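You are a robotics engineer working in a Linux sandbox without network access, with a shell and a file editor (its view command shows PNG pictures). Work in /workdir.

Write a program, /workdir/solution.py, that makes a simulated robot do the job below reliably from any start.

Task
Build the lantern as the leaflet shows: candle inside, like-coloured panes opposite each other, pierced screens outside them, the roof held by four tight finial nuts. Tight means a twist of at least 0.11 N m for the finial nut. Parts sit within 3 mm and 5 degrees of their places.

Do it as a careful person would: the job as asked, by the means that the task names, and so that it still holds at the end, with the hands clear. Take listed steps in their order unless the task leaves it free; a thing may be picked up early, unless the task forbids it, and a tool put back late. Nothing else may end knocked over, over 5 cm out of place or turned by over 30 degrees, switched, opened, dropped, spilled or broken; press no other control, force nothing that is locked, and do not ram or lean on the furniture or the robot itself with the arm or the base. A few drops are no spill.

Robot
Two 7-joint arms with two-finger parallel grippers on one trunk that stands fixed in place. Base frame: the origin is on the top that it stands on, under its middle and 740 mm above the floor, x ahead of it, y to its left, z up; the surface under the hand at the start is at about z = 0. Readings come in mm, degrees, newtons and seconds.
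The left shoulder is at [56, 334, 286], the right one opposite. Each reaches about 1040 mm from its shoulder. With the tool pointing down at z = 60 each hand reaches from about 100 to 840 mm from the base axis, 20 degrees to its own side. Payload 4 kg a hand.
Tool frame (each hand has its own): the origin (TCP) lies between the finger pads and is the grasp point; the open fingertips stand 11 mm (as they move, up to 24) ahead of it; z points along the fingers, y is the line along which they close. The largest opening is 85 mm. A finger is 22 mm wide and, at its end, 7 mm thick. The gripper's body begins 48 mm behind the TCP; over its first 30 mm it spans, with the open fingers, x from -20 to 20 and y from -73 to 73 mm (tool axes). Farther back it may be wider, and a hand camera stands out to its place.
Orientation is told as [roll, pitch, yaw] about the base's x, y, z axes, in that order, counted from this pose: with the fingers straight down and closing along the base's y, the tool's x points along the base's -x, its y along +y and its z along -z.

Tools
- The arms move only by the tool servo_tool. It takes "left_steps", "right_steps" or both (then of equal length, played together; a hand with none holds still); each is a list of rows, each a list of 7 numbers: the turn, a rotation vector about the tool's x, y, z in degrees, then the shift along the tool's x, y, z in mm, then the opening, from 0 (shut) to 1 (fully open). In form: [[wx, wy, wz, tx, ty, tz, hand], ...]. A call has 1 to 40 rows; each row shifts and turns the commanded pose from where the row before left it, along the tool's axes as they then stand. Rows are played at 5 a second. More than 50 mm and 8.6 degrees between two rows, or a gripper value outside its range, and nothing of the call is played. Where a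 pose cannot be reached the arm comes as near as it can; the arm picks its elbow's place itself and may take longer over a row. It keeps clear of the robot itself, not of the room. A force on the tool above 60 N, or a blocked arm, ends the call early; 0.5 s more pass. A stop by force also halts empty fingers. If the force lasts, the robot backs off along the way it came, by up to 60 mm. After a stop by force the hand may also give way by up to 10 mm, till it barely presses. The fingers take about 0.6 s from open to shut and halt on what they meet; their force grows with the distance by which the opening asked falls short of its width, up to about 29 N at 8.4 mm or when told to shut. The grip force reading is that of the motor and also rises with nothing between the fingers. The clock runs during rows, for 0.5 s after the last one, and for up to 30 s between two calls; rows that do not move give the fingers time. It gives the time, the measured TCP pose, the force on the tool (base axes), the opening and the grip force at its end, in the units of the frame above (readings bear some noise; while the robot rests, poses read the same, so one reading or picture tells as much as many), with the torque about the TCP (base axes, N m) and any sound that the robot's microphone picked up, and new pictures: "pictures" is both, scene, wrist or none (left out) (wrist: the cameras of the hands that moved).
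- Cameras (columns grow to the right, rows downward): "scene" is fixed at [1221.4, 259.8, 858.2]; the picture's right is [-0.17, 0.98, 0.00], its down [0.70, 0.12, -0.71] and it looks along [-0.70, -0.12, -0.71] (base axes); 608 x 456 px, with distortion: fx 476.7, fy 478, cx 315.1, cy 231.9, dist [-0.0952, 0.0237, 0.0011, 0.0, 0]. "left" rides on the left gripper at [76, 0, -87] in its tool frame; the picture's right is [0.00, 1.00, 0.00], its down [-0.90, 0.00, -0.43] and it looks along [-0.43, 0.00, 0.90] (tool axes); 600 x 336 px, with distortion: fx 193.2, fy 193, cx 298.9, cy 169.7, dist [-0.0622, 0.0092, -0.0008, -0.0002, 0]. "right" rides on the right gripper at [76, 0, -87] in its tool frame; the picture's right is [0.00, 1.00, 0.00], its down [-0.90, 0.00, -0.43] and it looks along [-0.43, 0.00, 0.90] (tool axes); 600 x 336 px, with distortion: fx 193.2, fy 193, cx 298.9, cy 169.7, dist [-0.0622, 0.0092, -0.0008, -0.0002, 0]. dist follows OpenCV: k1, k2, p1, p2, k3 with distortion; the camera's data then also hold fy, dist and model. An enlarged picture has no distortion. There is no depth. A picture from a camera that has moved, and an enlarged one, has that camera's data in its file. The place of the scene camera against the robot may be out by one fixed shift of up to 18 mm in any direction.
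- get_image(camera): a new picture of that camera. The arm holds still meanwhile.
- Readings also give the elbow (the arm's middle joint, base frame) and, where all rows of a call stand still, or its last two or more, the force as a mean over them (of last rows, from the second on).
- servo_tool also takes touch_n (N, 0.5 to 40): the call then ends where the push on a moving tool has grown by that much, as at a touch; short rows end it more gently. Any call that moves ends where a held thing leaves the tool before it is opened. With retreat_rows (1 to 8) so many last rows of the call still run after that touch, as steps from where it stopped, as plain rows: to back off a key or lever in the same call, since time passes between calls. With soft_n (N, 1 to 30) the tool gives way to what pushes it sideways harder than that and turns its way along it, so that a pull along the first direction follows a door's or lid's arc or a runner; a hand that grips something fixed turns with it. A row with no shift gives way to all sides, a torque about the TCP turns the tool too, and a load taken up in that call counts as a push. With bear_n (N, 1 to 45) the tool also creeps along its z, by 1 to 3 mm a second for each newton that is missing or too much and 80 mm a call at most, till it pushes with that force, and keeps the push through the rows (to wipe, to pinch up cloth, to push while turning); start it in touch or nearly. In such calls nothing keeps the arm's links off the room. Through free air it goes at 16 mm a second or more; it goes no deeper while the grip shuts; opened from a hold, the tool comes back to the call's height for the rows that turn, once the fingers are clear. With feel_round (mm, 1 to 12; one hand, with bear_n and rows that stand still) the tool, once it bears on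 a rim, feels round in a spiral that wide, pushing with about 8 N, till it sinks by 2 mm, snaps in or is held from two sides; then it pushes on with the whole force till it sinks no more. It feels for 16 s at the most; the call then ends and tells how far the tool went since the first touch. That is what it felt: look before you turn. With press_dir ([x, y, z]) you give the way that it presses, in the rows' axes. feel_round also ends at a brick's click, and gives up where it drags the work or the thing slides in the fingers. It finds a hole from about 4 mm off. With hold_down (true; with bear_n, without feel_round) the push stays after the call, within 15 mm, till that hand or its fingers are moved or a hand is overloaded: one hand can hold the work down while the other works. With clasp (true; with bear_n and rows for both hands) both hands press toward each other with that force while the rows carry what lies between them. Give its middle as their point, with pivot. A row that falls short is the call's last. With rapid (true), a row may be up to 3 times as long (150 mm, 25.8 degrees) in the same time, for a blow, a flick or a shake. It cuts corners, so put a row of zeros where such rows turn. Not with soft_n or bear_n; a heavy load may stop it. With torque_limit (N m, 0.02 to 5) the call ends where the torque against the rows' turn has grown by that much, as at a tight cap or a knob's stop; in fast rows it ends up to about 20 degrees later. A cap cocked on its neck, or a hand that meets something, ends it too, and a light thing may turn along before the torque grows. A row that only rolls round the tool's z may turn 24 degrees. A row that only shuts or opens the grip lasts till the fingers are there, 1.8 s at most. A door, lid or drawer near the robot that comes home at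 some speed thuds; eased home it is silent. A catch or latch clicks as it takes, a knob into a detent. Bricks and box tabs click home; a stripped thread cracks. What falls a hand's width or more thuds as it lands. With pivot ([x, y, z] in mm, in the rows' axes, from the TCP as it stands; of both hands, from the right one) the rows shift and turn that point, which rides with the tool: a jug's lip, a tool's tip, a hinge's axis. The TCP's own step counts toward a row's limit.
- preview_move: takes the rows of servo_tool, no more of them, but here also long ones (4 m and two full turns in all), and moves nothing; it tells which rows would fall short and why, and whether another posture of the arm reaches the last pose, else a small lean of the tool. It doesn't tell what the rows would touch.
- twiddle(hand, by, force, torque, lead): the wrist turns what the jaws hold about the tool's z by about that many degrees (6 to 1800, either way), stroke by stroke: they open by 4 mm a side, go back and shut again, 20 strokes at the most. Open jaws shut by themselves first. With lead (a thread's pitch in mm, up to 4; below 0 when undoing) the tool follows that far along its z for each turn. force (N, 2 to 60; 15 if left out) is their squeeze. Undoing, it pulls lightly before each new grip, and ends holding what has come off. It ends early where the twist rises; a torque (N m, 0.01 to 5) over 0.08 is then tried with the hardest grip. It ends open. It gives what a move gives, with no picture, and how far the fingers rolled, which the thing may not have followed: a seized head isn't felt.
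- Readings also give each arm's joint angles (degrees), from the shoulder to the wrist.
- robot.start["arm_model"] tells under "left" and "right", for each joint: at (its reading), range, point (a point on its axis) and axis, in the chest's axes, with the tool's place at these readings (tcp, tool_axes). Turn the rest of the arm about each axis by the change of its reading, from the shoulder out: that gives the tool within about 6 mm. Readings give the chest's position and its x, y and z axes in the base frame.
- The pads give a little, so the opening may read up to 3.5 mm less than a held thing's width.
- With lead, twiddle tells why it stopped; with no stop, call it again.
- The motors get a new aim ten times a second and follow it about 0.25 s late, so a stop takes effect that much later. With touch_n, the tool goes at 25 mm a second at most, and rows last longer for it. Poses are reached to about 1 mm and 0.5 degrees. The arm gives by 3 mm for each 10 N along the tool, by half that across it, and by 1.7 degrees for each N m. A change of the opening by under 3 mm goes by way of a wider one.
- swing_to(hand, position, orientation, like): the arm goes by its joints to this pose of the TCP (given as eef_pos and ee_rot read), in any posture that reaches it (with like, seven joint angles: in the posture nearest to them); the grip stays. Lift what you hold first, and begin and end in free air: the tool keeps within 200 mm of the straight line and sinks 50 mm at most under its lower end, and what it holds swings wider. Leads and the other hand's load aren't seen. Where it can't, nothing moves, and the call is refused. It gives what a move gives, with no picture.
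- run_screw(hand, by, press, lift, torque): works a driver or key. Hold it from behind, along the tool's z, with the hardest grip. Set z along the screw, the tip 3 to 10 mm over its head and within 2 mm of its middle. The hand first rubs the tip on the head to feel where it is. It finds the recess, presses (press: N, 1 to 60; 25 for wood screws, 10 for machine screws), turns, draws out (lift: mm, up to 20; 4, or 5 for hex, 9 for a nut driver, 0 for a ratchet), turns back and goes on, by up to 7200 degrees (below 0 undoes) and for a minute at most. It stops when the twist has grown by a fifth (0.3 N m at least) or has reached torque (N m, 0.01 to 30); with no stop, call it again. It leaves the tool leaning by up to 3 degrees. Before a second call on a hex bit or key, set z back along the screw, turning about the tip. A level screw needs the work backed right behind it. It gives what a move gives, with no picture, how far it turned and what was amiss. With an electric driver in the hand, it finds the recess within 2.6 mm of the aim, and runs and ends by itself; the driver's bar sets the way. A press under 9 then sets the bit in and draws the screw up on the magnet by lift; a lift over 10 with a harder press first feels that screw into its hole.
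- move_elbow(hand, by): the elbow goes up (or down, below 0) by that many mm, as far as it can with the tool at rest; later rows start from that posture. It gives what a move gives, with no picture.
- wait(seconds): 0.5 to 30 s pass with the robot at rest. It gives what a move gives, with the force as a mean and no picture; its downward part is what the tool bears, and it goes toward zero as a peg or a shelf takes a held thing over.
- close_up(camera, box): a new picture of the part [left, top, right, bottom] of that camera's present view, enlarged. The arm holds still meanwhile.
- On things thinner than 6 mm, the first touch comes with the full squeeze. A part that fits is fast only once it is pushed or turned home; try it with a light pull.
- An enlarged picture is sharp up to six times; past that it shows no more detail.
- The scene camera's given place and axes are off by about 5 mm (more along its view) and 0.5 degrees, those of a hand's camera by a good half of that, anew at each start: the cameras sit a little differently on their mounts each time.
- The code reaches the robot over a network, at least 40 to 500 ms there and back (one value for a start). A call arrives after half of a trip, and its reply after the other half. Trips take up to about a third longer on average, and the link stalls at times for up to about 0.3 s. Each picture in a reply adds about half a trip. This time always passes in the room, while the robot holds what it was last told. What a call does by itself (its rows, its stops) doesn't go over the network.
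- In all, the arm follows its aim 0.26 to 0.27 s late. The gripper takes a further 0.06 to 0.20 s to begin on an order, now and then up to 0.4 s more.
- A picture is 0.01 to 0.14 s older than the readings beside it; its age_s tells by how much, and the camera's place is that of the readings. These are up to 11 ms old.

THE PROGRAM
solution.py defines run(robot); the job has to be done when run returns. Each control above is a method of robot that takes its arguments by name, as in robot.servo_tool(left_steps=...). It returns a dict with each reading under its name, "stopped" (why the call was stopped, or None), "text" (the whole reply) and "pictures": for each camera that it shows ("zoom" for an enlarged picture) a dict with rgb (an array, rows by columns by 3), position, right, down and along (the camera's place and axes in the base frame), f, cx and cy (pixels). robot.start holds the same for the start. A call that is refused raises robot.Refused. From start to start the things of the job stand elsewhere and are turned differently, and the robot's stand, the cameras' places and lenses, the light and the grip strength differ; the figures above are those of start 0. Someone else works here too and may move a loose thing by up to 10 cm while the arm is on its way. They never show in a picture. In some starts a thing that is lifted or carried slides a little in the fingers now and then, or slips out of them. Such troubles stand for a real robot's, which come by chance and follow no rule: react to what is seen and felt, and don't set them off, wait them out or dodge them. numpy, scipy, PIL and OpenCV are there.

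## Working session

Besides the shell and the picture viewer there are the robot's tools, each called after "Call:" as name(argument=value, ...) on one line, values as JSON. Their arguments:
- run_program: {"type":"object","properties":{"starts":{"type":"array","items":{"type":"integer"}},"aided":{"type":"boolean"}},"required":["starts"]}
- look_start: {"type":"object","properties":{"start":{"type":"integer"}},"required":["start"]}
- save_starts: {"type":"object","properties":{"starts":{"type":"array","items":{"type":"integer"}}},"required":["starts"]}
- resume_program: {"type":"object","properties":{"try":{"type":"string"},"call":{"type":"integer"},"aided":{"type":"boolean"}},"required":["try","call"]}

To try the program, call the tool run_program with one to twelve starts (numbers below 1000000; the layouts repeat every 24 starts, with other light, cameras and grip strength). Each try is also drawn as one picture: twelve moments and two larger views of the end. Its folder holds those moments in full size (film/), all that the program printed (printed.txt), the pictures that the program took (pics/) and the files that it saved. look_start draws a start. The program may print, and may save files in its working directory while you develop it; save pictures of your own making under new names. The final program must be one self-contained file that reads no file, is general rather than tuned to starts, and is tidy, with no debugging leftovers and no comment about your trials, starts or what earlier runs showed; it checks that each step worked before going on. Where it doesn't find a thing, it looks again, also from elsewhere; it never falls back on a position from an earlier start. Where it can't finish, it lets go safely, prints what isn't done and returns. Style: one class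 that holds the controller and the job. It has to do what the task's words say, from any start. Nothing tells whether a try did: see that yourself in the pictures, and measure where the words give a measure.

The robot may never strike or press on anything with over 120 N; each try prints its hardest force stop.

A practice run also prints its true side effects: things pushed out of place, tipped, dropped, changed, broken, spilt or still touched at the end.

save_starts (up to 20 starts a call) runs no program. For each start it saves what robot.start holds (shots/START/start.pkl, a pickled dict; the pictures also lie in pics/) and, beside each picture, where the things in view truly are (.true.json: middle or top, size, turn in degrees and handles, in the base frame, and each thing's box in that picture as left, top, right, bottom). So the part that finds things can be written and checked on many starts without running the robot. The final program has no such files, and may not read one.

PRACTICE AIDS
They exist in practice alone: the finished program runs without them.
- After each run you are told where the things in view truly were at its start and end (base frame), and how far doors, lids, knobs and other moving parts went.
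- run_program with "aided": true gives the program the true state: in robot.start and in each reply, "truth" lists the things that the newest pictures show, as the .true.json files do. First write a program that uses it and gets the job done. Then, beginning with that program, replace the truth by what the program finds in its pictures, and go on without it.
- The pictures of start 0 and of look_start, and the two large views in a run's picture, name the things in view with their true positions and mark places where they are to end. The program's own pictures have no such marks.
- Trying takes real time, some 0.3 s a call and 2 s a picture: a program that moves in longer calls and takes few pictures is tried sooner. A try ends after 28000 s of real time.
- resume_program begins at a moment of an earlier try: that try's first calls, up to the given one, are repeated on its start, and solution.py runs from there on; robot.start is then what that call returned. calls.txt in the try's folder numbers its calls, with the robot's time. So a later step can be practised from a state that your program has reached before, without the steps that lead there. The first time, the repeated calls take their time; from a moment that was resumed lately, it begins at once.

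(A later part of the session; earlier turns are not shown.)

```bash
cd /workdir; sed -n 1,480p solution.py
```

```text
"""Builds the pierced lantern: candle, panes, screens, roof and four finial nuts.

Lengths are in mm and angles in degrees. A pose is a 4 x 4 matrix in the base
frame; the origin of a part is the middle of its foot, with z along its height.
"""
from functools import partial
from itertools import islice, product
from types import SimpleNamespace

import cv2
import numpy as np
from numpy.linalg import inv, norm
from scipy.ndimage import binary_dilation, binary_erosion, label
from scipy.optimize import least_squares
from scipy.spatial import cKDTree
from scipy.spatial.transform import Rotation


def pose(place=(0, 0, 0), turn=(0, 0, 0)):
    """The pose at a place, turned by a rotation vector."""
    result = np.eye(4)
    result[:3, :3] = cv2.Rodrigues(np.radians(np.array(turn, float)))[0]
    result[:3, 3] = place
    return result


def shift(x=0, y=0, z=0):
    return pose((x, y, z))


def spin(angle):
    return pose(turn=(0, 0, angle))


def pitch(angle):
    return pose(turn=(0, angle, 0))


def swing(centre, turn):
    """The motion that turns things about a point."""
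    return pose(centre, turn) @ pose(-np.array(centre, float))


def place_of(where):
    return where[:3, 3].copy()


def turn_of(where):
    return Rotation.from_matrix(where[:3, :3]).as_rotvec(degrees=True)


def between(start, goal, pace):
    """Poses that lead straight to a goal, by no more than so many mm and 8 degrees a step."""
    step, turn = place_of(inv(start) @ goal), turn_of(inv(start) @ goal)
    count = int(max(norm(step) / pace, norm(turn) / 8.1)) + 1
    return [start @ pose(step * part, turn * part) for part in np.arange(1, count + 1) / count]


def carry(where, points):
    return np.asarray(points, float) @ where[:3, :3].T + where[:3, 3]


def unit(vector):
    return vector / np.maximum(norm(vector, axis=-1, keepdims=True), 1e-9)


def bearing(vector):
    return np.degrees(np.arctan2(vector[1], vector[0]))


def heading(angle):
    return np.array([np.cos(np.radians(angle)), np.sin(np.radians(angle)), 0])


def wrap(angle, period=360):
    return (angle + period / 2) % period - period / 2


def tilt_of(where):
    """The angle between a pose's z axis and the vertical."""
    return np.degrees(np.arccos(np.clip(where[2, 2], -1, 1)))


# The robot.
UP = np.array([0.0, 0.0, 1.0])
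HANG = pitch(180)
SIDE, OTHER = {"left": 1, "right": -1}, {"left": "right", "right": "left"}
UPPER_ARM, FOREARM, WRIST, REACH = 420.8, 314.3, 309.5, 715
FULL_OPENING, FINGERTIP, APPROACH, SLIDE = 85, 23.5, 60, 25
MOUNT = shift(76, 0, -87) @ pitch(-25.5) @ spin(90)


def finger_reach(opening):
    """How far the fingertips stand ahead of the TCP."""
    return FINGERTIP - 12.5 * (opening / FULL_OPENING) ** 2


def lattice(*axes):
    return np.stack(np.meshgrid(*axes, indexing="ij"), -1).reshape(-1, len(axes)).astype(float)


def span(reach, step):
    """Even steps from -reach to reach."""
    return np.linspace(-reach, reach, 2 * round(reach / step) + 1)


def oblong(x, y, z):
    return np.array([(x, y, z), (-x, y, z), (-x, -y, z), (x, -y, z)], float)


def circle(radius, z, count=24):
    return np.array([radius * heading(360 * i / count) + z * UP for i in range(count)])


def dashes(corners, step):
    """Cuts a closed polygon into short pieces, each given by its two ends."""
    ring = np.concatenate([corners, corners[:1]])
    lengths = np.r_[0, np.cumsum(norm(np.diff(ring, axis=0), axis=1))]
    marks = np.arange(step / 2, lengths[-1], step)[:, None] + (-0.2, 0.2)
    return np.stack([np.interp(marks, lengths, column) for column in ring.T], -1)


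def block(x, y, low, high):
    """Points that fill an upright box."""
    return lattice(span(x, 6), span(y, min(y, 6)), span((high - low) / 2, min(6, high - low) / 2) + (low + high) / 2)


def turned(*rings):
    """Points on a round body, from rings that are each given by a radius and a height."""
    return np.concatenate([circle(*ring) for ring in rings])


def describe(size, bulk, signs, edges=(), bodies=(), colour=None, tilts=(), period=10, level=8):
    """A kind of part. bulk fills it. signs tell it in a survey: lists of a colour, points at one
    height and a weight. The cameras fit the edges of its upward faces and the outlines of convex
    bodies. It can rest at these tilts, looks the same after a turn by its period, and is sought at its level."""
    return SimpleNamespace(size=np.array(size, float), bulk=np.concatenate(bulk), signs=signs,
                           edges=np.concatenate([np.zeros((0, 2, 3)), *edges]), bodies=bodies,
                           colour=colour, tilts=tilts, period=period, level=level)


def describe_sheet(colour, thickness, end):
    """A pane or a screen. Its corners are cut off; end is the edge of the cut that shows best."""
    signs = [(colour, lattice(span(38, 19), (0,), (height,)), 0.5) for height in (50, 120)]
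    signs += [(colour, lattice(span(30, 30), (-20, 20), (120,)), -0.5),
              (colour, lattice((-54, 54), (0,), (120,)), -0.5)]
    sides = lattice(span(40, 4), (-thickness / 2, thickness / 2), (SHEET_HEIGHT,))
    ends = lattice((-end, end), span(0.5, 0.2), (SHEET_HEIGHT + 42 - end,))
    edges = [sides[:, None] + ((-0.2, 0, 0), (0.2, 0, 0)), ends[:, None] + ((0, -0.2, 0), (0, 0.2, 0))]
    bulk = block(45, thickness / 2, 0, SHEET_HEIGHT)
    return describe((90, thickness, SHEET_HEIGHT), [bulk], [signs], edges, period=180)


# The parts.
FLOOR, POST_TOP, THREAD_TOP, STUD_TOP, SHEET_HEIGHT, PLATE, BOARD = 18, 146, 154.5, 160, 124, 3, 8
POSTS = oblong(54, 54, 0)
TORQUE = 0.2  # N m: well over what counts as tight, and under what makes the fingers slip.
SQUARE = [("brass", dashes(oblong(reach, reach, 15), 30)[:, 0], weight) for reach, weight in ((60, 1), (80, -1))]
PARTS = {
    "frame": describe(
        (140, 140, STUD_TOP), [block(70, 70, 0, FLOOR), *[block(8, 8, 0, 156) + post for post in POSTS]],
        [SQUARE + [("brass", POSTS + 138 * UP, 1)]],
        [dashes(oblong(70, 70, FLOOR), 14), dashes(circle(28.2, 27), 10), dashes(circle(25, 27), 10),
         *[dashes(oblong(8.1, 8.1, POST_TOP) + post, 2.7) for post in POSTS]], period=90, level=0),
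    "roof": describe(
        (138, 138, 80), [block(69, 69, 0, PLATE), block(32, 32, 0, 40), block(11, 11, 40, 78)],
        [SQUARE + [("brass", POSTS + 138 * UP, -0.3)]],
        [dashes(oblong(69, 69, PLATE), 6), *[dashes(circle(3.7, PLATE) + post, 2) for post in POSTS]], period=90),
    "candle": describe(
        (44, 44, 86), [block(20, 20, 0, 65), block(3, 3, 65, 86)],
        [[("white", circle(12, 70, 6), 1), ("white", circle(45, 70, 12), -1)],
         [("white", circle(14, 34, 6), 1), ("white", circle(55, 34, 12), -1)]],
        bodies=[turned((21.5, 0), (22.2, 1.5), (22.2, 64.5), (21.7, 65.5)),
                turned((1.3, 62.5), (3.2, 66), (3.7, 70), (2.6, 78), (0.3, 86))], tilts=(0, 90)),
    "nut": describe(
        (22, 22, 30), [block(10, 10, 0, 28)],
        [[("brass", circle(4, 17, 4), 1), ("brass", circle(25, 17, 12), -1)]],
        bodies=[turned((8.5, 0), (11, 5.7), (11, 18), (0.7, 30))], colour="yellow", tilts=(0, 88, 126)),
    "orange pane": describe_sheet("orange", 3, 45),
    "purple pane": describe_sheet("purple", 3, 45),
    "screen": describe_sheet("brass", 2, 42),
}
PARTS["lantern"] = describe(
    (140, 140, 226), [block(70, 70, 0, 149), PARTS["roof"].bulk + POST_TOP * UP,
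                      *[block(10, 10, 149, 178) + post for post in POSTS]],
    [[(colour, points + 134 * UP, weight) for colour, points, weight in SQUARE]],
    [dashes(oblong(69, 69, POST_TOP + PLATE)[::-1], 4)], colour="brass", period=90, level=0)
PARTS["stud"] = describe(
    (6, 6, 11), [block(2, 2, 0, 11)], [], colour="steel",
    bodies=[turned((2, 0), (2.7, 6), (2.7, 10.5), (1.9, 12.4), (0.2, 13.2))])
PARTS["toppled"] = describe(
    (90, 3, SHEET_HEIGHT), [PARTS["screen"].bulk], [],
    bodies=[np.concatenate([oblong(x, 1.2, z) for x, z in ((42, 0), (45, 3), (45, 121), (42, 124))])])
ROWS = (-78, -26, 26, 78)
SLOTS = lattice((65, -65), ROWS, (0,))
PARTS["rack"] = describe(
    (220, 160, SHEET_HEIGHT), [block(130, 110, -1, 0), *[block(51, 8.5, 0, 22) + slot for slot in SLOTS]],
    [[("glass", lattice((30, 65, 100), ROWS, (100,)), 1),
      ("glass", lattice((30, 65, 100), span(104, 52), (100,)), -0.5),
      ("glass", lattice((10, 120), ROWS, (100,)), -0.3),
      ("brass", lattice((-30, -65, -100), ROWS, (100,)), 0.5)]],
    [PARTS["orange pane" if slot[0] > 0 else "screen"].edges + slot for slot in SLOTS], period=360)
KIT = {"rack": 1, "frame": 1, "roof": 1, "candle": 1, "nut": 4}
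UPSET = shift(z=SHEET_HEIGHT) @ pitch(180)
SHEETS = {"orange pane": "orange", "purple pane": "purple", "screen": "brass"}

# For each part: its width between the pads, and the opening with which the fingers go round it.
GRIPS = {"orange pane": (3, 26), "purple pane": (3, 26), "screen": (2, 26),
         "roof": (26, 50), "candle": (44, 70), "nut": (21.5, 35)}

# For each part in a hand: the height and the radius of what shows, and the ways in which it can slide.
IN_HAND = {"roof": (0, 80, [0, 1, 2, 5]), "candle": (40, 55, [0, 2, 4]), "nut": (15, 28, [2])}
MOUNT_FREEDOMS = [6, 7, 8, 9, 10, 11]

# Where a camera looks at a part from: the wrist's twist, the way out and aside, and the height.
NEAR = [(0, -40, -110, 385), (0, -40, 110, 385)]
STATIONS = {"frame": [(-100, 60, 0, 300), *NEAR, (0, 95, 0, 295), (100, 25, 0, 335)],
            "rack": [(0, 0, -70, 420), (0, 50, 0, 420), (0, 0, 70, 420)],
            "lantern": [(0, 0, -60, 420), (0, 0, 60, 420)],
            "toppled": [(twist, 110, aside, 400) for twist in (-90, 90) for aside in (-80, 80)],
            "nut": [(0, 0, -110, 385), (0, 0, 110, 385)],
            **{kind: [(0, 0, 0, 295)] for kind in SHEETS}}

# The cells of the table that a survey covers.
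CELL = 4
TABLE = lattice(np.arange(40, 1000, CELL), np.arange(-400, 680, CELL), (0,)).reshape(240, 270, 3)
FAN = [(356, 12), (548, 12), (716, 12), (716, -14), (716, -40), (548, -40), (548, -14), (356, -14), (356, -40)]

# Points that fill the trunk, and balls (x, y, z, radius) that fill a hand, in its tool's axes.
TRUNK = block(6, 6, 0, 600)
HAND = np.array([(0, side * y, z, 16) for side in (-1, 1) for y, z in ((45, -42), (58, -56), (55, -72), (25, -62))]
                + [(82, 0, -92, 24), (-40, 0, -88, 22), (50, -22, -145, 36), (50, 22, -145, 36), (0, 0, -95, 38)]
                + [(0, 0, -z, 48) for z in range(140, 360, 40)], float)


def jaws(opening):
    """Balls that fill the fingers and the room between them."""
    return np.concatenate([lattice((-6, 6), span(opening / 2 + 3.5, 6), (17, 6, -6), (5,)),
                           *[lattice((0,), span(opening / 2 + out, radius), (z,), (radius,))
                             for out, z, radius in ((10, -18, 11), (17, -30, 13), (17, -46, 16))]])


class LanternBuilder:
    def __init__(self, robot):
        self.robot = robot
        self.troubles = (RuntimeError, ValueError, cv2.error, robot.Refused)
        self.reading = dict(robot.start)
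        self.aim = {hand: self.tool(hand) for hand in SIDE}
        self.trust = {hand: 1 for hand in SIDE}
        self.opening = {hand: FULL_OPENING for hand in SIDE}
        self.mount = {hand: MOUNT for hand in SIDE}
        self.lens = {hand: robot.start["pictures"][hand] for hand in SIDE}
        self.shoulder = {
            hand: np.add(robot.start["chest position"],
                         robot.start["arm_model"][hand]["point"][0] * (1 - UP))
            for hand in SIDE}
        self.ceiling = 330
        self.load = {hand: None for hand in SIDE}
        self.calibrated = set()
        self.things, self.leaflet, self.clearing, self.frame = [], np.zeros((0, 3)), None, None
        self.misses = []

    # ---- Moving the arms ----

    def tool(self, hand):
        """The measured pose of a tool."""
        turn = Rotation.from_euler("xyz", self.reading[hand + "_ee_rot"], degrees=True)
        return pose(self.reading[hand + "_eef_pos"], turn.as_rotvec(degrees=True)) @ HANG

    def width(self, hand):
        return self.reading[hand + "_opening"]

    def push(self, hand):
        """The upward force on a tool."""
        return self.reading[hand + "_force"][2]

    def note(self, hand, reply, weight=None):
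        """Takes in a reply. Rows count from the commanded pose, which no reading
        tells: it is tracked by a weighted mean of the readings, begun anew after
        a call that moves the tool by itself."""
        self.reading.update(reply)
        error = inv(self.aim[hand]) @ self.tool(hand)
        if weight is None or "out of reach" in reply["text"] or norm(place_of(error)) > 12:
            self.trust[hand], weight = 0, 0.3
        if weight:
            self.trust[hand] = 0.85 * self.trust[hand] + weight
            gain = weight / self.trust[hand]
            self.aim[hand] = self.aim[hand] @ pose(place_of(error) * gain, turn_of(error) * gain)
        return reply

    def play(self, hand, path, rest=1, **options):
        """Moves a tool through poses; tells whether it got to the end unstopped."""
        path = list(path)
        path += [path[-1] if path else self.aim[hand]] * rest
        for first in range(0, len(path), 40):
            poses = [self.aim[hand], *path[first:first + 40]]
            steps = [inv(a) @ b for a, b in zip(poses, poses[1:])]
            rows = [[*turn_of(step).tolist(), *place_of(step).tolist(),
                     float(self.opening[hand] / FULL_OPENING)] for step in steps]
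            reply = self.robot.servo_tool(**{hand + "_steps": rows}, **options)
            self.reading.update(reply)
            pace = max(norm(row[3:6]) for row in rows)
            self.aim[hand] = poses[-1]
            if reply["stopped"]:
                line = unit(place_of(poses[-1]) - place_of(poses[0]))
                short = (place_of(self.tool(hand)) - place_of(poses[-1])) @ line
                self.aim[hand] = pose(line * short) @ poses[-1]
                self.note(hand, reply, 0 if "touch_n" in options else None)
            else:
                weight = 0 if pace < 0.1 else 1 if "touch_n" in options else 1 / (1 + (pace / 15) ** 2)
                self.note(hand, reply, None if "bear_n" in options else weight)
            self.check_load(hand)
            if reply["stopped"]:
                return False
        return True

    def check_load(self, hand):
        thing = self.load[hand]
        if thing and self.width(hand) < 0.45 * GRIPS[thing.kind][0]:
            self.load[hand] = None
            raise RuntimeError(f"the {thing.kind} slipped out of the fingers")

    def move(self, hand, goal, pace=30, **options):
        """Moves a tool straight to a pose, by so many mm a row."""
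        return self.play(hand, between(self.aim[hand], goal, pace), **options)

    def rise(self, hand, by, **options):
        return self.move(hand, shift(z=by) @ self.aim[hand], **options)

    def grip(self, hand, opening):
        """Opens or shuts the fingers, and gives the width that they come to."""
        self.opening[hand] = opening
        self.play(hand, [], rest=3)
        return self.width(hand)

    def limbs(self, hand, where):
        """The elbow and the wrist at a tool pose, in the usual elbow-up posture."""
        shoulder = self.shoulder[hand]
        wrist = carry(where, (0, 0, -WRIST))
        length, line = norm(wrist - shoulder), unit(wrist - shoulder)
        along = min(UPPER_ARM, (UPPER_ARM ** 2 - FOREARM ** 2 + length ** 2) / (2 * length))
        out = SIDE[hand] * unit(np.cross(UP, line))
        up = unit(unit(UP - line[2] * line) + 0.35 * out)
        return shoulder + along * line + np.sqrt(UPPER_ARM ** 2 - along ** 2) * up, wrist

    def twist(self, hand, where):
        """The turn of the last joint at a tool pose."""
        elbow, wrist = self.limbs(hand, where)
        return bearing((wrist - elbow) @ where[:3, :3])

    def slack(self, hand, where):
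        """How much reach is left at a tool pose, in the arm's length and in the wrist's bend."""
        elbow, wrist = self.limbs(hand, where)
        return min(REACH - norm(wrist - self.shoulder[hand]), 25 + 70 * unit(wrist - elbow) @ where[:3, 2])

    def within_reach(self, hand, where, pivot):
        """Leans a tool pose outwards about a point, as far as its reach calls for."""
        axis = unit(np.cross(pivot - self.shoulder[hand], UP))
        for _ in range(120):
            if self.slack(hand, where) >= 0:
                break
            where = swing(pivot, axis / 2) @ where
        return where

    def travel(self, hand, goal):
        """Goes up till the hand and its load clear everything, then across and down to a pose.
        An elbow that will come low is first raised as far as it goes."""
        start, thing, hang = self.aim[hand], self.load[hand], FINGERTIP
        if norm(place_of(goal - start)[:2]) < 15 and norm(turn_of(inv(start) @ goal)) < 8:
            hang = -np.inf
        elif thing:
            bulk = carry(inv(thing.hold), PARTS[thing.kind].bulk)
            hang = SLIDE + max(-(bulk @ where[2, :3]).min() for where in (start, goal))
        begin, end = place_of(start), place_of(goal)
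        joint = -SIDE[hand] * self.reading[hand + "_joint angles"][6]
        first = joint + wrap(self.twist(hand, start) - joint)
        last = self.twist(hand, goal)
        over = [np.r_[place[:2], max(place[2], self.ceiling + hang)] for place in (begin, end)]
        stations = [(*begin, 0), (*over[0], 0), (*over[1], 1), (*end, 1)]
        path = [start]
        for a, b in zip(stations, stations[1:]):
            previous, leg = path[-1], len(path)
            for *place, part in np.linspace(a, b, 121)[1:]:
                axis = unit((1 - part) * start[:3, 2] + part * goal[:3, 2])
                bend = np.degrees(np.arccos(np.clip(axis @ start[:3, 2], -1, 1)))
                where = pose(place, unit(np.cross(start[:3, 2], axis)) * bend) @ pose(-begin) @ start
                where = self.within_reach(hand, where, np.array(place))
                where = where @ spin(self.twist(hand, where) - first - part * (last - first))
                step = inv(path[-1]) @ where
                if norm(place_of(step)) > 45 or np.trace(step) < 2 + 2 * np.cos(np.radians(8)):
                    path += between(path[-1], previous, 46)
                previous = where
            if norm(previous - path[-1]) > 0.01:
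                path += between(path[-1], previous, 46)
        if self.limbs(hand, goal)[0][2] < 500:
            self.follow(hand, path[:leg])
            self.note(hand, self.robot.move_elbow(hand=hand, by=200))
            path = path[leg - 1:]
        self.follow(hand, path)

    def follow(self, hand, path):
        """Moves a tool along a free path, from its first pose to its last."""
        if not self.play(hand, path[1:], rest=2):
            raise RuntimeError(f"the {hand} arm was stopped on its way")
        if norm(place_of(self.tool(hand) - path[-1])) > 12:
            raise RuntimeError(f"the {hand} arm could not get to {place_of(path[-1]).round()}")

    def park(self, hand):
        """Takes an arm up, out of the other one's way, and into its usual posture.
        One that is stuck at a joint's end high in the air swings there by its joints."""
        place = self.shoulder[hand] + ((380, 70, 90) if hand == "left" else (280, -40, 90))
        usual, stuck = [0, 0, 0, 95, 0, 85, 0], False
        try:
            self.travel(hand, pose(place) @ spin(180) @ HANG)
        except self.troubles:
            stuck = "out of reach" in self.reading["text"] and self.tool(hand)[2, 3] > self.ceiling + 100
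            if not stuck:
                raise
        if stuck or np.abs(np.subtract(self.reading[hand + "_joint angles"], usual)).max() > 50:
            self.note(hand, self.robot.swing_to(
                hand=hand, position=place.tolist(), orientation=[0, 0, 180], like=usual))

    # ---- Taking pictures ----

    def snap(self, hand, centre, size):
        """An enlarged picture of a ball of that radius, as a hand's camera sees it now."""
        lens, tool = self.lens[hand], self.tool(hand)
        ball = np.add(centre, size * unit(np.array(list(product((-1, 0, 1), repeat=3)), float)))
        seen = carry(inv(tool @ self.mount[hand]), ball)
        flat = np.clip(seen[:, :2] / np.maximum(seen[:, 2:], 1), -1.7, 1.7)
        square = (flat ** 2).sum(1, keepdims=True)
        flat *= 1 + square * (lens["dist"][0] + square * lens["dist"][1])
        pixels = flat * lens["f"] + (lens["cx"], lens["cy"])
        limit = np.array(lens["rgb"].shape[1::-1])
        half = np.minimum(np.ptp(pixels, axis=0) / 2, limit / 2)
        half = limit * max(*(half / limit), 1 / 12)
        middle = np.clip((pixels.min(0) + pixels.max(0)) / 2, half, limit - half)
        box = np.r_[middle - half, middle + half].round().astype(int).tolist()
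        picture = self.robot.close_up(camera=hand, box=box)["pictures"]["zoom"]
        return SimpleNamespace(hand=hand, tool=tool, width=self.width(hand), rgb=np.asarray(picture["rgb"]),
                               load=self.load[hand] and SimpleNamespace(**vars(self.load[hand])),
                               focus=picture["f"], middle=np.array([picture["cx"], picture["cy"]]))

    def view_from(self, hand, eye, twist=0):
        """Takes a hand's camera to a place, or as near as the arm likes, to look down from there."""
        out = (eye - self.shoulder[hand]) * (1 - UP)
        eye = eye + unit(out) * (np.clip(norm(out), 0.6 * eye[2], 820) - norm(out))
        where = pose(eye) @ spin(bearing(out) + 180 + twist) @ HANG @ pose(-place_of(MOUNT))
        self.opening[hand] = 0 if self.load[hand] else FULL_OPENING
        self.travel(hand, self.within_reach(hand, where, eye))

    # ---- Reading pictures ----

    def project(self, view, points):
        seen = carry(inv(view.tool @ self.mount[view.hand]), points)
        return seen[..., :2] / np.maximum(seen[..., 2:], 1) * view.focus + view.middle

    def eye(self, view):
        return place_of(view.tool @ self.mount[view.hand])

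    @staticmethod
    def tint(view, colour=None):
        """How much each pixel is of a colour, from 0 to 1; without one, its log brightness."""
        if not hasattr(view, "tints"):
            rgb = cv2.GaussianBlur(view.rgb.astype(np.float32), (0, 0), 0.8)
            red, green, blue = np.log(rgb + 4).transpose(2, 0, 1)
            warm, yellow = red - green, green - blue
            excess = {"brass": np.minimum(yellow - 0.6 * warm - 0.36, 0.63 - warm),
                      "white": np.minimum(np.minimum(0.09 - warm, 0.2 - yellow), blue - 4.4),
                      "orange": np.minimum(warm - 0.63, yellow),
                      "purple": -0.3 - yellow,
                      "yellow": (yellow - 0.5) / 2.5,
                      "steel": (0.45 - warm - yellow) / 3}
            view.tints = {name: np.clip(0.5 + value / 0.16, 0, 1) for name, value in excess.items()}
            view.tints["glass"] = view.tints["orange"] + view.tints["purple"]
            view.tints["any"], view.tints[None] = np.ones_like(warm), np.log(rgb + 20)
        return view.tints[colour]

    def share(self, views, colour, points):
        """At each point, the share of the views that show a colour there."""
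```

```bash
cd /workdir; sed -n 480,940p solution.py
```

```text
        """At each point, the share of the views that show a colour there."""
        total, count = 0, 0.6
        for view in views:
            pixels = self.project(view, points).astype(np.float32)
            shown, seen = (cv2.remap(self.tint(view, name), pixels, None, cv2.INTER_LINEAR) for name in (colour, "any"))
            total, count = total + shown, count + seen
        return total / count

    def spot(self, views, kind, others):
        """Yields rough poses where a survey shows a kind of part, the likeliest first."""
        model = PARTS[kind]
        scores, yaws = np.full(TABLE.shape[:2], -1.0), np.zeros(TABLE.shape[:2])
        for signs in model.signs:
            maps = [self.share(views, colour, TABLE + UP * points[0, 2]) for colour, points, _ in signs]
            for yaw in [0] if model.tilts else range(0, model.period, 4):
                score = np.zeros_like(scores)
                for shares, (_, points, weight) in zip(maps, signs):
                    for step in (carry(spin(yaw), points)[:, :2] / CELL).round().astype(int):
                        score += np.roll(shares, -step, (0, 1)) * (weight / len(points))
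                yaws[score > scores] = yaw
                scores = np.maximum(scores, score)
        left, right = (norm(TABLE - self.shoulder[hand] * (1 - UP), axis=-1) for hand in SIDE)
        covered = binary_erosion(self.share(views, "any", TABLE + 17 * UP) > 0.5, iterations=7)
        scores[~covered | (left > 950) | (np.minimum(left, right) < 170)] = -1
        taken = [self.leaflet, *[carry(other.pose, PARTS[other.kind].bulk) for other in others]]
        while True:
            cells = ((np.concatenate(taken) - TABLE[0, 0])[:, :2] / CELL).round().astype(int)
            mask = np.zeros(scores.shape, bool)
            mask[tuple(np.clip(cells, 0, np.array(scores.shape) - 1).T)] = True
            scores[binary_dilation(mask, iterations=5)] = -1
            best = np.unravel_index(scores.argmax(), scores.shape)
            if scores[best] < 0.25:
                return
            where = pose(TABLE[best] + UP * model.level) @ spin(yaws[best])
            taken = [carry(where, model.bulk)]
            yield where

    def spot_leaflet(self, views):
        """Points that fill the room over the largest white patch of the table."""
        white = self.share(views, "white", TABLE) > 0.5
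        labels, count = label(white)
        patch = np.zeros(white.shape, np.uint8)
        if count:
            cells = np.argwhere(labels == np.bincount(labels[white]).argmax())
            cv2.fillConvexPoly(patch, cv2.convexHull(cells[:, ::-1].astype(np.int32)), 1)
        feet = TABLE[::2, ::2][patch[::2, ::2] > 0]
        return np.concatenate([feet + UP * height for height in np.linspace(0, 265, 16)])

    def hidden(self, view, kind):
        """The pixels in which the fingers or their load hide a kind of part."""
        finger = np.concatenate([oblong(12, 4.5, finger_reach(view.width) + 1) + (0, view.width / 2 + 3.5, 0),
                                 oblong(12, 9, -20) + (0, view.width / 2 + 8, 0), oblong(20, 30, -48) + (0, 43, 0)])
        bodies = [finger, finger * (1, -1, 1)]
        if view.load and view.load.kind != kind:
            bodies.append(carry(inv(view.load.hold), PARTS[view.load.kind].bulk))
        mask = np.zeros(view.rgb.shape[:2], np.uint8)
        for body in bodies:
            pixels = np.clip(self.project(view, carry(view.tool, body)), -9000, 9000).astype(np.int32)
            cv2.fillConvexPoly(mask, cv2.convexHull(pixels), 1)
        return mask

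    def outline(self, view, kind, where):
        """Points on the edges that a part shows (in its own axes), and the normals to them in the picture."""
        model = PARTS[kind]
        pieces = model.edges[model.edges[:, 0, 2] < carry(inv(where), self.eye(view))[2]]
        for body in model.bodies:
            corners = self.project(view, carry(where, body)).astype(np.float32)
            hull = cv2.convexHull(corners, returnPoints=False).ravel()
            pieces = np.concatenate([pieces, dashes(body[hull], np.ptp(body[:, 2]) / 16)])
        ends = self.project(view, carry(where, pieces))
        inside = ((ends > 3) & (ends < np.array(view.rgb.shape[1::-1]) - 4)).all((1, 2))
        ends, pieces = ends[inside], pieces[inside]
        shown = self.hidden(view, kind)[tuple(ends[:, 0, ::-1].astype(int).T)] == 0
        return pieces[shown].mean(1), unit(ends[shown, 1] - ends[shown, 0])[:, ::-1] * (1, -1)

    def gauge(self, view, kind, where):
        """Pixels to the mm at a part."""
        seen = carry(inv(view.tool @ self.mount[view.hand]) @ where, UP * PARTS[kind].size[2] * 0.7)
        return view.focus / max(seen[2], 50)

    @staticmethod
    def contrast(image, pixels, normals):
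        """The step in a picture across rows of points; in a tint, only a step down counts."""
        inner, outer = (cv2.remap(image, (pixels + way * normals).astype(np.float32), None,
                                  cv2.INTER_LINEAR, borderMode=cv2.BORDER_REPLICATE) for way in (-1, 1))
        return norm(inner - outer, axis=-1) if image.ndim == 3 else np.maximum(inner - outer, 0)

    def search(self, views, kind, poses, shifts, step):
        """Of some poses, each moved by some shifts, the one whose edges the pictures show best."""
        scores = np.zeros((len(poses), len(shifts)))
        for view in views:
            reach = max(1, 0.6 * step * self.gauge(view, kind, poses[0]))
            image = cv2.GaussianBlur(self.tint(view, PARTS[kind].colour), (0, 0), 0.6 * reach)
            for score, where in zip(scores, poses):
                points, normals = self.outline(view, kind, where)
                if len(points):
                    pixels = self.project(view, carry(where, points) + shifts[:, None])
                    score += np.tanh(2 * self.contrast(image, pixels, normals * reach)).sum(1) / (len(points) + 5)
        best, nudge = np.unravel_index(scores.argmax(), scores.shape)
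        return pose(shifts[nudge]) @ poses[best]

    def trace(self, view, kind, where, reach):
        """Where the picture has a part's edges, up to so many mm from where they are expected."""
        points, normals = self.outline(view, kind, where)
        if not len(points):
            return points, normals, normals, 0
        gauge = self.gauge(view, kind, where)
        offsets = np.linspace(-1, 1, 41) * (reach * gauge + 0.5)
        pixels = self.project(view, carry(where, points)) + offsets[:, None, None] * normals
        steps = self.contrast(self.tint(view, PARTS[kind].colour), pixels, normals * max(0.8, 0.25 * gauge))
        best = steps.argmax(0)
        found = (steps.max(0) > 0.1) & (best > 0) & (best < 40)
        return points[found], normals[found] / gauge, pixels[best, range(len(best))][found], len(points)

    def fit(self, views, kind, where, free, reaches=(1.5, 1, 0.8), axes=np.eye(3)):
        """Fits a part's pose to the edges in the pictures. free names the shifts (0 to 2) and turns
        (3 to 5) that it may take in some axes, and those of the camera on its mount (6 to 11)."""
        hand = views[0].hand
        for reach in reaches:
            traces = [self.trace(view, kind, where, reach) for view in views]
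            centre, mount = carry(where, UP * PARTS[kind].size[2] / 2), self.mount[hand]

            def moved(values):
                change = np.zeros(12)
                change[free] = values
                self.mount[hand] = mount @ pose(change[6:9], change[9:])
                return pose(axes @ change[:3]) @ swing(centre, axes @ change[3:6]) @ where

            def misses(values):
                guess = moved(values)
                return np.concatenate([0.05 * values] + [
                    ((self.project(view, carry(guess, points)) - pixels) * normals).sum(1)
                    for view, (points, normals, pixels, _) in zip(views, traces)])

            where = moved(least_squares(misses, np.zeros(len(free)), loss="cauchy", f_scale=reach / 4,
                                        xtol=1e-3, ftol=1e-4).x)
        return where

    def match(self, view, kind, where):
        """The share of a part's edges that a picture shows where a pose puts them."""
        points, normals, pixels, count = self.trace(view, kind, where, 2)
        misses = ((self.project(view, carry(where, points)) - pixels) * normals).sum(1)
        return (np.abs(misses) < 0.8).sum() / (count + 5)

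    # ---- Finding things ----

    def sweep(self, hand, centres):
        """Pictures of the table from high over some places."""
        views = []
        for centre in centres:
            out = (centre - self.shoulder[hand]) * (1 - UP)
            eye = centre * (1 - UP) - unit(out) * (norm(out) - 500) / 6 + 470 * UP
            self.view_from(hand, eye)
            views.append(self.snap(hand, centre * (1 - UP), 190))
        return views

    def fan(self, hand, turn=0):
        return [self.shoulder[hand] + radius * heading(SIDE[hand] * (angle + turn)) for radius, angle in FAN]

    @staticmethod
    def underside(kind, where):
        """The height of a part's lowest point."""
        return carry(where, PARTS[kind].bodies[0] if PARTS[kind].tilts else PARTS[kind].bulk)[:, 2].min()

    def resting(self, kind, place, tilt, yaw):
        """The pose of a round part that rests on a place."""
        where = spin(yaw) @ pitch(tilt) @ shift(z=-PARTS[kind].size[2] / 2 if tilt > 45 else 0)
        return pose(place - UP * self.underside(kind, where)) @ where

    @staticmethod
    def middle(thing):
        return carry(thing.pose, UP * PARTS[thing.kind].size[2] / 2)

    @staticmethod
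    def freedoms(kind, where):
        """The shifts and turns that a resting part shows."""
        return [0, 1] if PARTS[kind].bodies and tilt_of(where) < 45 else [0, 1, 5]

    @staticmethod
    def align(kind, where, like):
        """Of the like poses of an upright part, the one that is turned least from another pose."""
        turn = bearing(like[:, 0]) - bearing(where[:, 0])
        return where @ spin(turn - wrap(turn, PARTS[kind].period))

    def snap_at(self, hand, thing, margin):
        size = PARTS[thing.kind].size
        if size[2] > 100:
            return self.snap(hand, carry(thing.pose, UP * min(size[2] - 10, 149)), 0.55 * size[0] + margin)
        return self.snap(hand, self.middle(thing), 0.62 * size.max() + margin)

    def locate_round(self, views, kind, centre):
        """The pose of a round part near a place: it may stand or lie, on the table or on a board."""
        fits = []
        for tilt in PARTS[kind].tilts:
            for yaws in np.arange(0, 360, 15).reshape(4, -1) if tilt else [[0]]:
                where = self.search(views, kind, [self.resting(kind, centre, tilt, yaw) for yaw in yaws],
                                    lattice(span(21, 3), span(21, 3), (0, BOARD)), 3)
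                where = self.fit(views, kind, where, [2, *self.freedoms(kind, where)], (6, 4.5, 3, 1.2))
                height = self.underside(kind, where)
                where = shift(z=BOARD * (height > BOARD / 2) - height) @ where
                fits.append(self.fit(views, kind, where, self.freedoms(kind, where), (2, 1.2, 0.8)))
        where = max(fits, key=lambda where: sum(self.match(view, kind, where) for view in views))
        if kind == "candle" and tilt_of(where) > 45:
            flame = lattice((0,), (-1, 1), range(70, 82, 2))
            where = max((where, where @ shift(z=65) @ pitch(180)),
                        key=lambda end: self.share(views, "brass", carry(end, flame)[None]).mean())
        return where

    def locate_square(self, views, kind, rough, calibrate):
        """The pose of an upright part with corners, from a rough one."""
        step = 1 if kind in SHEETS else 2.5
        where = self.search(views, kind, [rough @ spin(angle) for angle in span(7, 1.2)],
                            lattice(span(6 * step, step), span(6 * step, step), (0,)), step)
        reaches = (7, 6, 5, 4, 3, 2, 1.2, 0.8) if calibrate else (2 * step, 1.5 * step, step, 1.2, 0.8)
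        free = [0, 1, 5] + [2] * (kind == "roof") + MOUNT_FREEDOMS * calibrate
        return self.align(kind, self.fit(views, kind, where, free, reaches), rough)

    def miscoloured(self, views, kind, where, height=SHEET_HEIGHT):
        """Whether a line across a sheet shows that it is of another kind."""
        line = carry(where, lattice(span(36, 6), (0,), (height,)))[None]
        return kind in SHEETS and any((self.share(views, colour, line).mean() > 0.12) != (colour == SHEETS[kind])
                                      for colour in ("orange", "purple"))

    def stations(self, hand, thing, turn):
        """Where a camera is to look at a thing from, each place with the wrist's twist.
        They are turned round the thing, and farther if something would hide a nut."""
        centre, obstacles = self.middle(thing), self.obstacles(thing)

        def plan(extra):
            for twist, *offset in STATIONS.get(thing.kind, NEAR):
                twist = np.clip(twist + turn + extra, -115, 115)
                yield centre * (1 - UP) + carry(spin(bearing(centre - self.shoulder[hand]) + twist), offset), twist

        def room(extra):
            sights = np.linspace(centre, [eye for eye, _ in plan(extra)], 30)[2:]
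            return min(obstacles.query(sights)[0].min(), 18)

        return plan(max(sorted(range(-105, 106, 15), key=abs), key=room) if thing.kind == "nut" else 0)

    def inspect(self, hand, thing, turn=0):
        """Looks at a thing from near by and fits its pose; tells whether it is there.
        A hand's first sight of the frame also shows how its camera sits on its mount."""
        kind, centre, views = thing.kind, self.middle(thing) * (1 - UP), []
        for eye, twist in self.stations(hand, thing, turn):
            self.view_from(hand, eye, twist)
            views.append(self.snap_at(hand, thing, 12))
        mount, calibrate = self.mount[hand], kind == "frame" and hand not in self.calibrated
        if PARTS[kind].tilts:
            where, enough = self.locate_round(views, kind, centre), 0.46
        else:
            where, enough = self.locate_square(views, kind, thing.pose, calibrate), 0.25 if kind == "rack" else 0.38
        matches = [self.match(view, kind, where) for view in views]
        if np.mean(matches) < enough or min(matches) < 0.6 * enough or self.miscoloured(views, kind, where):
            self.mount[hand] = mount
            return False
        if calibrate:
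            self.calibrated.add(hand)
        thing.pose, thing.views = where, views
        return True

    def find(self, hand, thing):
        """Finds a thing where it was last seen, or else round there, or else anywhere on the table."""
        if self.inspect(hand, thing):
            return
        racked = (*SHEETS, "rack") if thing.kind in SHEETS else ()
        last, others = thing.pose, [other for other in self.things if other is not thing and other.kind not in racked]
        for centres, reach, turn in ((self.middle(thing) + circle(80, 0, 4), 180, 25),
                                     (self.fan(hand, -4), 2000, -25), (self.fan(hand, 6), 2000, 50)):
            spots = (spot for spot in self.spot(self.sweep(hand, centres), thing.kind, others)
                     if norm(place_of(spot - last)) < reach and norm(place_of(spot - self.aim[OTHER[hand]])[:2]) > 250)
            for where in islice(spots, 3):
                guess = SimpleNamespace(kind=thing.kind, pose=self.align(thing.kind, where, last))
                if self.inspect(hand, guess, turn):
                    thing.pose, thing.views = guess.pose, guess.views
                    return
        raise RuntimeError(f"the {thing.kind} was not found")

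    def confirm(self, hand, thing, slack=4, enough=0.3):
        """Takes a last look at a thing from where the hand is; tells whether it is still there."""
        kind, view = thing.kind, self.snap_at(hand, thing, 14)
        where = self.search([view], kind, [thing.pose], lattice(span(slack, 1), span(slack, 1), (0,)), 1.2)
        where = self.fit([view], kind, where, self.freedoms(kind, where))
        if self.match(view, kind, where) < enough:
            return False
        if thing.views and thing is not self.frame and norm(place_of(where - thing.pose)) < 2.5:
            where = self.fit([*thing.views, view], kind, where, self.freedoms(kind, where))
        thing.pose = where
        return True

    def confirm_seat(self, hand, seat):
        """Takes a last look at the frame or, once the roof hides that, at the bare stud under a seat."""
        if self.frame.kind == "frame":
            return self.confirm(hand, self.frame)
        expected = self.frame.pose @ shift(*seat[:2, 3], POST_TOP + PLATE)
        stud = SimpleNamespace(kind="stud", pose=expected, views=[])
        seen = self.confirm(hand, stud, 8, 0.55)
        self.frame.pose = pose(place_of(stud.pose - expected)) @ self.frame.pose
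        return seen

    def regard(self, hand):
        """Looks at the load between the fingers, notes how it sits now and gives how far it has slid."""
        thing, tool = self.load[hand], self.tool(hand)
        kind, expected = thing.kind, tool @ inv(thing.hold)
        if kind not in IN_HAND:
            return 0
        height, size, free = IN_HAND[kind]
        view = self.snap(hand, carry(expected, height * UP) - 8 * UP, size)
        step, reaches = (1.2, (1, 0.6)) if kind == "nut" else (2, (3.5, 2.2, 1.5, 1, 0.8))
        drops = -UP * np.arange(-3, 0.45 * PARTS[kind].size[2], 0.7)[:, None]
        where = self.search([view], kind, [expected], drops, step)
        where = self.fit([view], kind, where, free, reaches, spin(bearing(tool[:3, 1]) - 90)[:3, :3])
        if self.match(view, kind, where) < 0.3:
            return 0
        self.seize(hand, thing, where)
        return norm(place_of(where - expected))

    # ---- Taking and putting things ----

    @staticmethod
    def grasp(height, lean=0, depth=0):
        """A tool pose in a part's axes: the pads meet the part's axis at a height, so far past the TCP."""
        return shift(z=height) @ pitch(lean) @ HANG @ shift(z=-depth)

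    def obstacles(self, but):
        points = [carry(thing.pose, PARTS[thing.kind].bulk) for thing in self.things if thing is not but]
        return cKDTree(np.concatenate([*points, self.leaflet, TRUNK]))

    def strain(self, hand, where, obstacles, opening=None):
        """How near a tool pose and the way to it come to the arm's limits and to other things."""
        elbow, wrist = self.limbs(hand, where)
        forearm, outward = unit(wrist - elbow), unit((wrist - self.shoulder[hand]) * (1 - UP))
        margins = [(160 - abs(self.twist(hand, where))) / 105, (norm(wrist - self.shoulder[hand]) - 225) / 35,
                   ((forearm - forearm @ where[:3, 2] * where[:3, 2]) @ outward - 0.15) / 0.25,
                   ((carry(where, HAND[:, :3])[:, 2] - HAND[:, 3]).min() - BOARD) / 15,
                   (norm((wrist - self.shoulder[OTHER[hand]])[:2]) - 220) / 20]
        if min(margins) > 0:
            margins.append(min(self.slack(hand, where), self.slack(hand, where @ shift(z=-APPROACH)) + 5) / 20)
        if min(margins) > 0:
            balls = np.array([*HAND, *jaws(opening)]) if opening else HAND
            centres = carry(where, balls[:, :3] - UP * np.array([0, 0.5, 1])[:, None, None] * APPROACH)
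            links = np.linspace((self.shoulder[hand], elbow), (elbow, wrist), 8)[1:]
            for points, radii in ((centres, balls[:, 3]), (links, (72, 45))):
                margins.append((obstacles.query(points, distance_upper_bound=90)[0] - radii).min() / 15)
        return sum(max(1 - margin, 0) ** 2 for margin in margins) if min(margins) > 0 else np.inf

    def missed(self, tool):
        """How often the fingers have missed a thing when they came this way."""
        return sum(norm(place_of(miss - tool)) < 20 and norm(turn_of(inv(miss) @ tool)) < 35 for miss in self.misses)

    def effort(self, hand, kind, where, hold, obstacles, opening=None):
        """The strain of holding a resting thing, and how near the fingertips come to what it rests on."""
        tool = where @ hold
        if abs(tool[2, 1]) > 0.36 or tool[2, 2] > -0.4:
            return np.inf
        strain = self.strain(hand, tool, obstacles, opening) + (2.5 * tool[2, 1]) ** 2
        if strain == np.inf:
            return strain
        tips = [oblong(11, width / 2 + 7, finger_reach(width)) for width in GRIPS[kind]]
        gap = carry(tool, tips)[..., 2].min() - self.underside(kind, where)
        return strain + max(1 - gap / 4, 0) ** 2 + 3 * self.missed(tool) if gap > 0.8 else np.inf

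    def choose(self, hand, thing, holds, targets=()):
        """Of some holds, each with a cost, the easiest by which to take a thing and to put it at
        a target. Gives the thing's like pose that it counts from, the hold and the target, or None."""
        kind, obstacles = thing.kind, self.obstacles(thing)
        sources = [thing.pose @ spin(angle) for angle in range(0, 360, PARTS[kind].period)]
        best, way = np.inf, None
        for hold, cost in sorted(holds, key=lambda option: option[1]):
            if cost >= best:
                break
            takes = [self.effort(hand, kind, source, hold, obstacles, GRIPS[kind][1]) for source in sources]
            cost += min(takes)
            if cost < best:
                puts = [self.effort(hand, kind, target, hold, obstacles) + min(tilt_of(target), 20) / 20
                        for target in targets] or [0]
                if cost + min(puts) < best:
                    best = cost + min(puts)
                    way = sources[np.argmin(takes)], hold, (targets or [None])[np.argmin(puts)]
        return way

    def close_in(self, hand, kind, goal):
        """Goes the last way to a grasp and shuts the fingers, or else backs away with open ones."""
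        width, opening = GRIPS[kind]
        self.move(hand, goal @ shift(z=8 - APPROACH), pace=8)
        if not self.move(hand, goal, pace=4, touch_n=5):
            self.move(hand, self.aim[hand] @ shift(z=-1.5))
        if norm(place_of(self.tool(hand) - goal)) > 10 or abs(self.grip(hand, 0) - width) > 1.2 + width / 15:
            self.misses.append(goal)
            self.grip(hand, opening)
            self.move(hand, goal @ shift(z=-APPROACH), pace=10)
            raise RuntimeError(f"the fingers missed the {kind}")

    def take(self, hand, thing, way):
        """Picks a thing up in a chosen way."""
        if way is None:
            raise RuntimeError(f"the {thing.kind} can't be taken where it is")
        thing.pose, hold, _ = way
        self.opening[hand] = GRIPS[thing.kind][1]
        self.travel(hand, thing.pose @ hold @ shift(z=-APPROACH))
        if not self.confirm(hand, thing):
            raise RuntimeError(f"the {thing.kind} has been moved")
        self.close_in(hand, thing.kind, thing.pose @ hold)
        if thing.kind in IN_HAND:
            thing.views = []
            self.confirm(hand, thing, 2)
        self.seize(hand, thing, thing.pose)
        self.rise(hand, 20, pace=8)
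        if self.regard(hand) > 8:
            self.lower(hand, thing.pose)
            self.release(hand, thing.pose)
            raise RuntimeError(f"the {thing.kind} slid in the fingers")

    def seize(self, hand, thing, where):
        """Notes a thing as held at a pose, but centred and squared between the pads."""
        held = inv(self.tool(hand)) @ where
        axis = held[:3, 2] * (1, 0, 1)
        held = swing(carry(held, UP * place_of(inv(held))[2]),
                     np.degrees(np.cross(held[:3, 2], unit(axis)))) @ held
        if thing.kind in SHEETS:
            held = held @ spin(wrap(bearing(inv(held)[:, 0]), 180))
        thing.hold = inv(shift(y=-held[1, 3]) @ held)
        self.load[hand] = thing

    def gap(self, hand, seat):
        """How far the load is above a seat."""
        return self.tool(hand)[2, 3] - (seat @ self.load[hand].hold)[2, 3]

    def lower(self, hand, seat, near=14, force=5):
        """Lowers the load onto a seat till it touches, slowly for the last mm, and gives the gap.
        A load that slips out meanwhile is next looked for on that seat."""
        thing = self.load[hand]
        goal = seat @ thing.hold
        try:
            if self.gap(hand, seat) < near + 2 or self.move(hand, shift(z=near) @ goal, pace=5, touch_n=force):
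                self.move(hand, shift(z=-4) @ goal, pace=1.5, touch_n=force)
        except RuntimeError:
            thing.pose, thing.views = seat, []
            raise
        return self.gap(hand, seat)

    def release(self, hand, seat, opening=None, back=APPROACH):
        """Lets go of the load at a seat and draws the fingers away from it."""
        thing, self.load[hand] = self.load[hand], None
        thing.pose, thing.views = seat, []
        self.grip(hand, opening or GRIPS[thing.kind][1])
        self.move(hand, self.aim[hand] @ shift(z=-back), pace=10)

    def probe(self, hand, goal):
        """Presses the shut fingertips down to a tool pose, and gives how far above it they are held up."""
        self.grip(hand, 0)
        if self.move(hand, shift(z=8) @ goal, pace=5, touch_n=12):
            self.move(hand, shift(z=-5) @ goal, pace=1.5, touch_n=6)
        gap = self.tool(hand)[2, 3] - goal[2, 3]
        self.rise(hand, 30)
        return gap

    def set_down(self, hand, seat):
        """Carries the load to a place on the table and leaves it there."""
        self.travel(hand, shift(z=45) @ seat @ self.load[hand].hold)
        self.regard(hand)
        self.move(hand, shift(z=35) @ seat @ self.load[hand].hold, pace=5, touch_n=5)
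```

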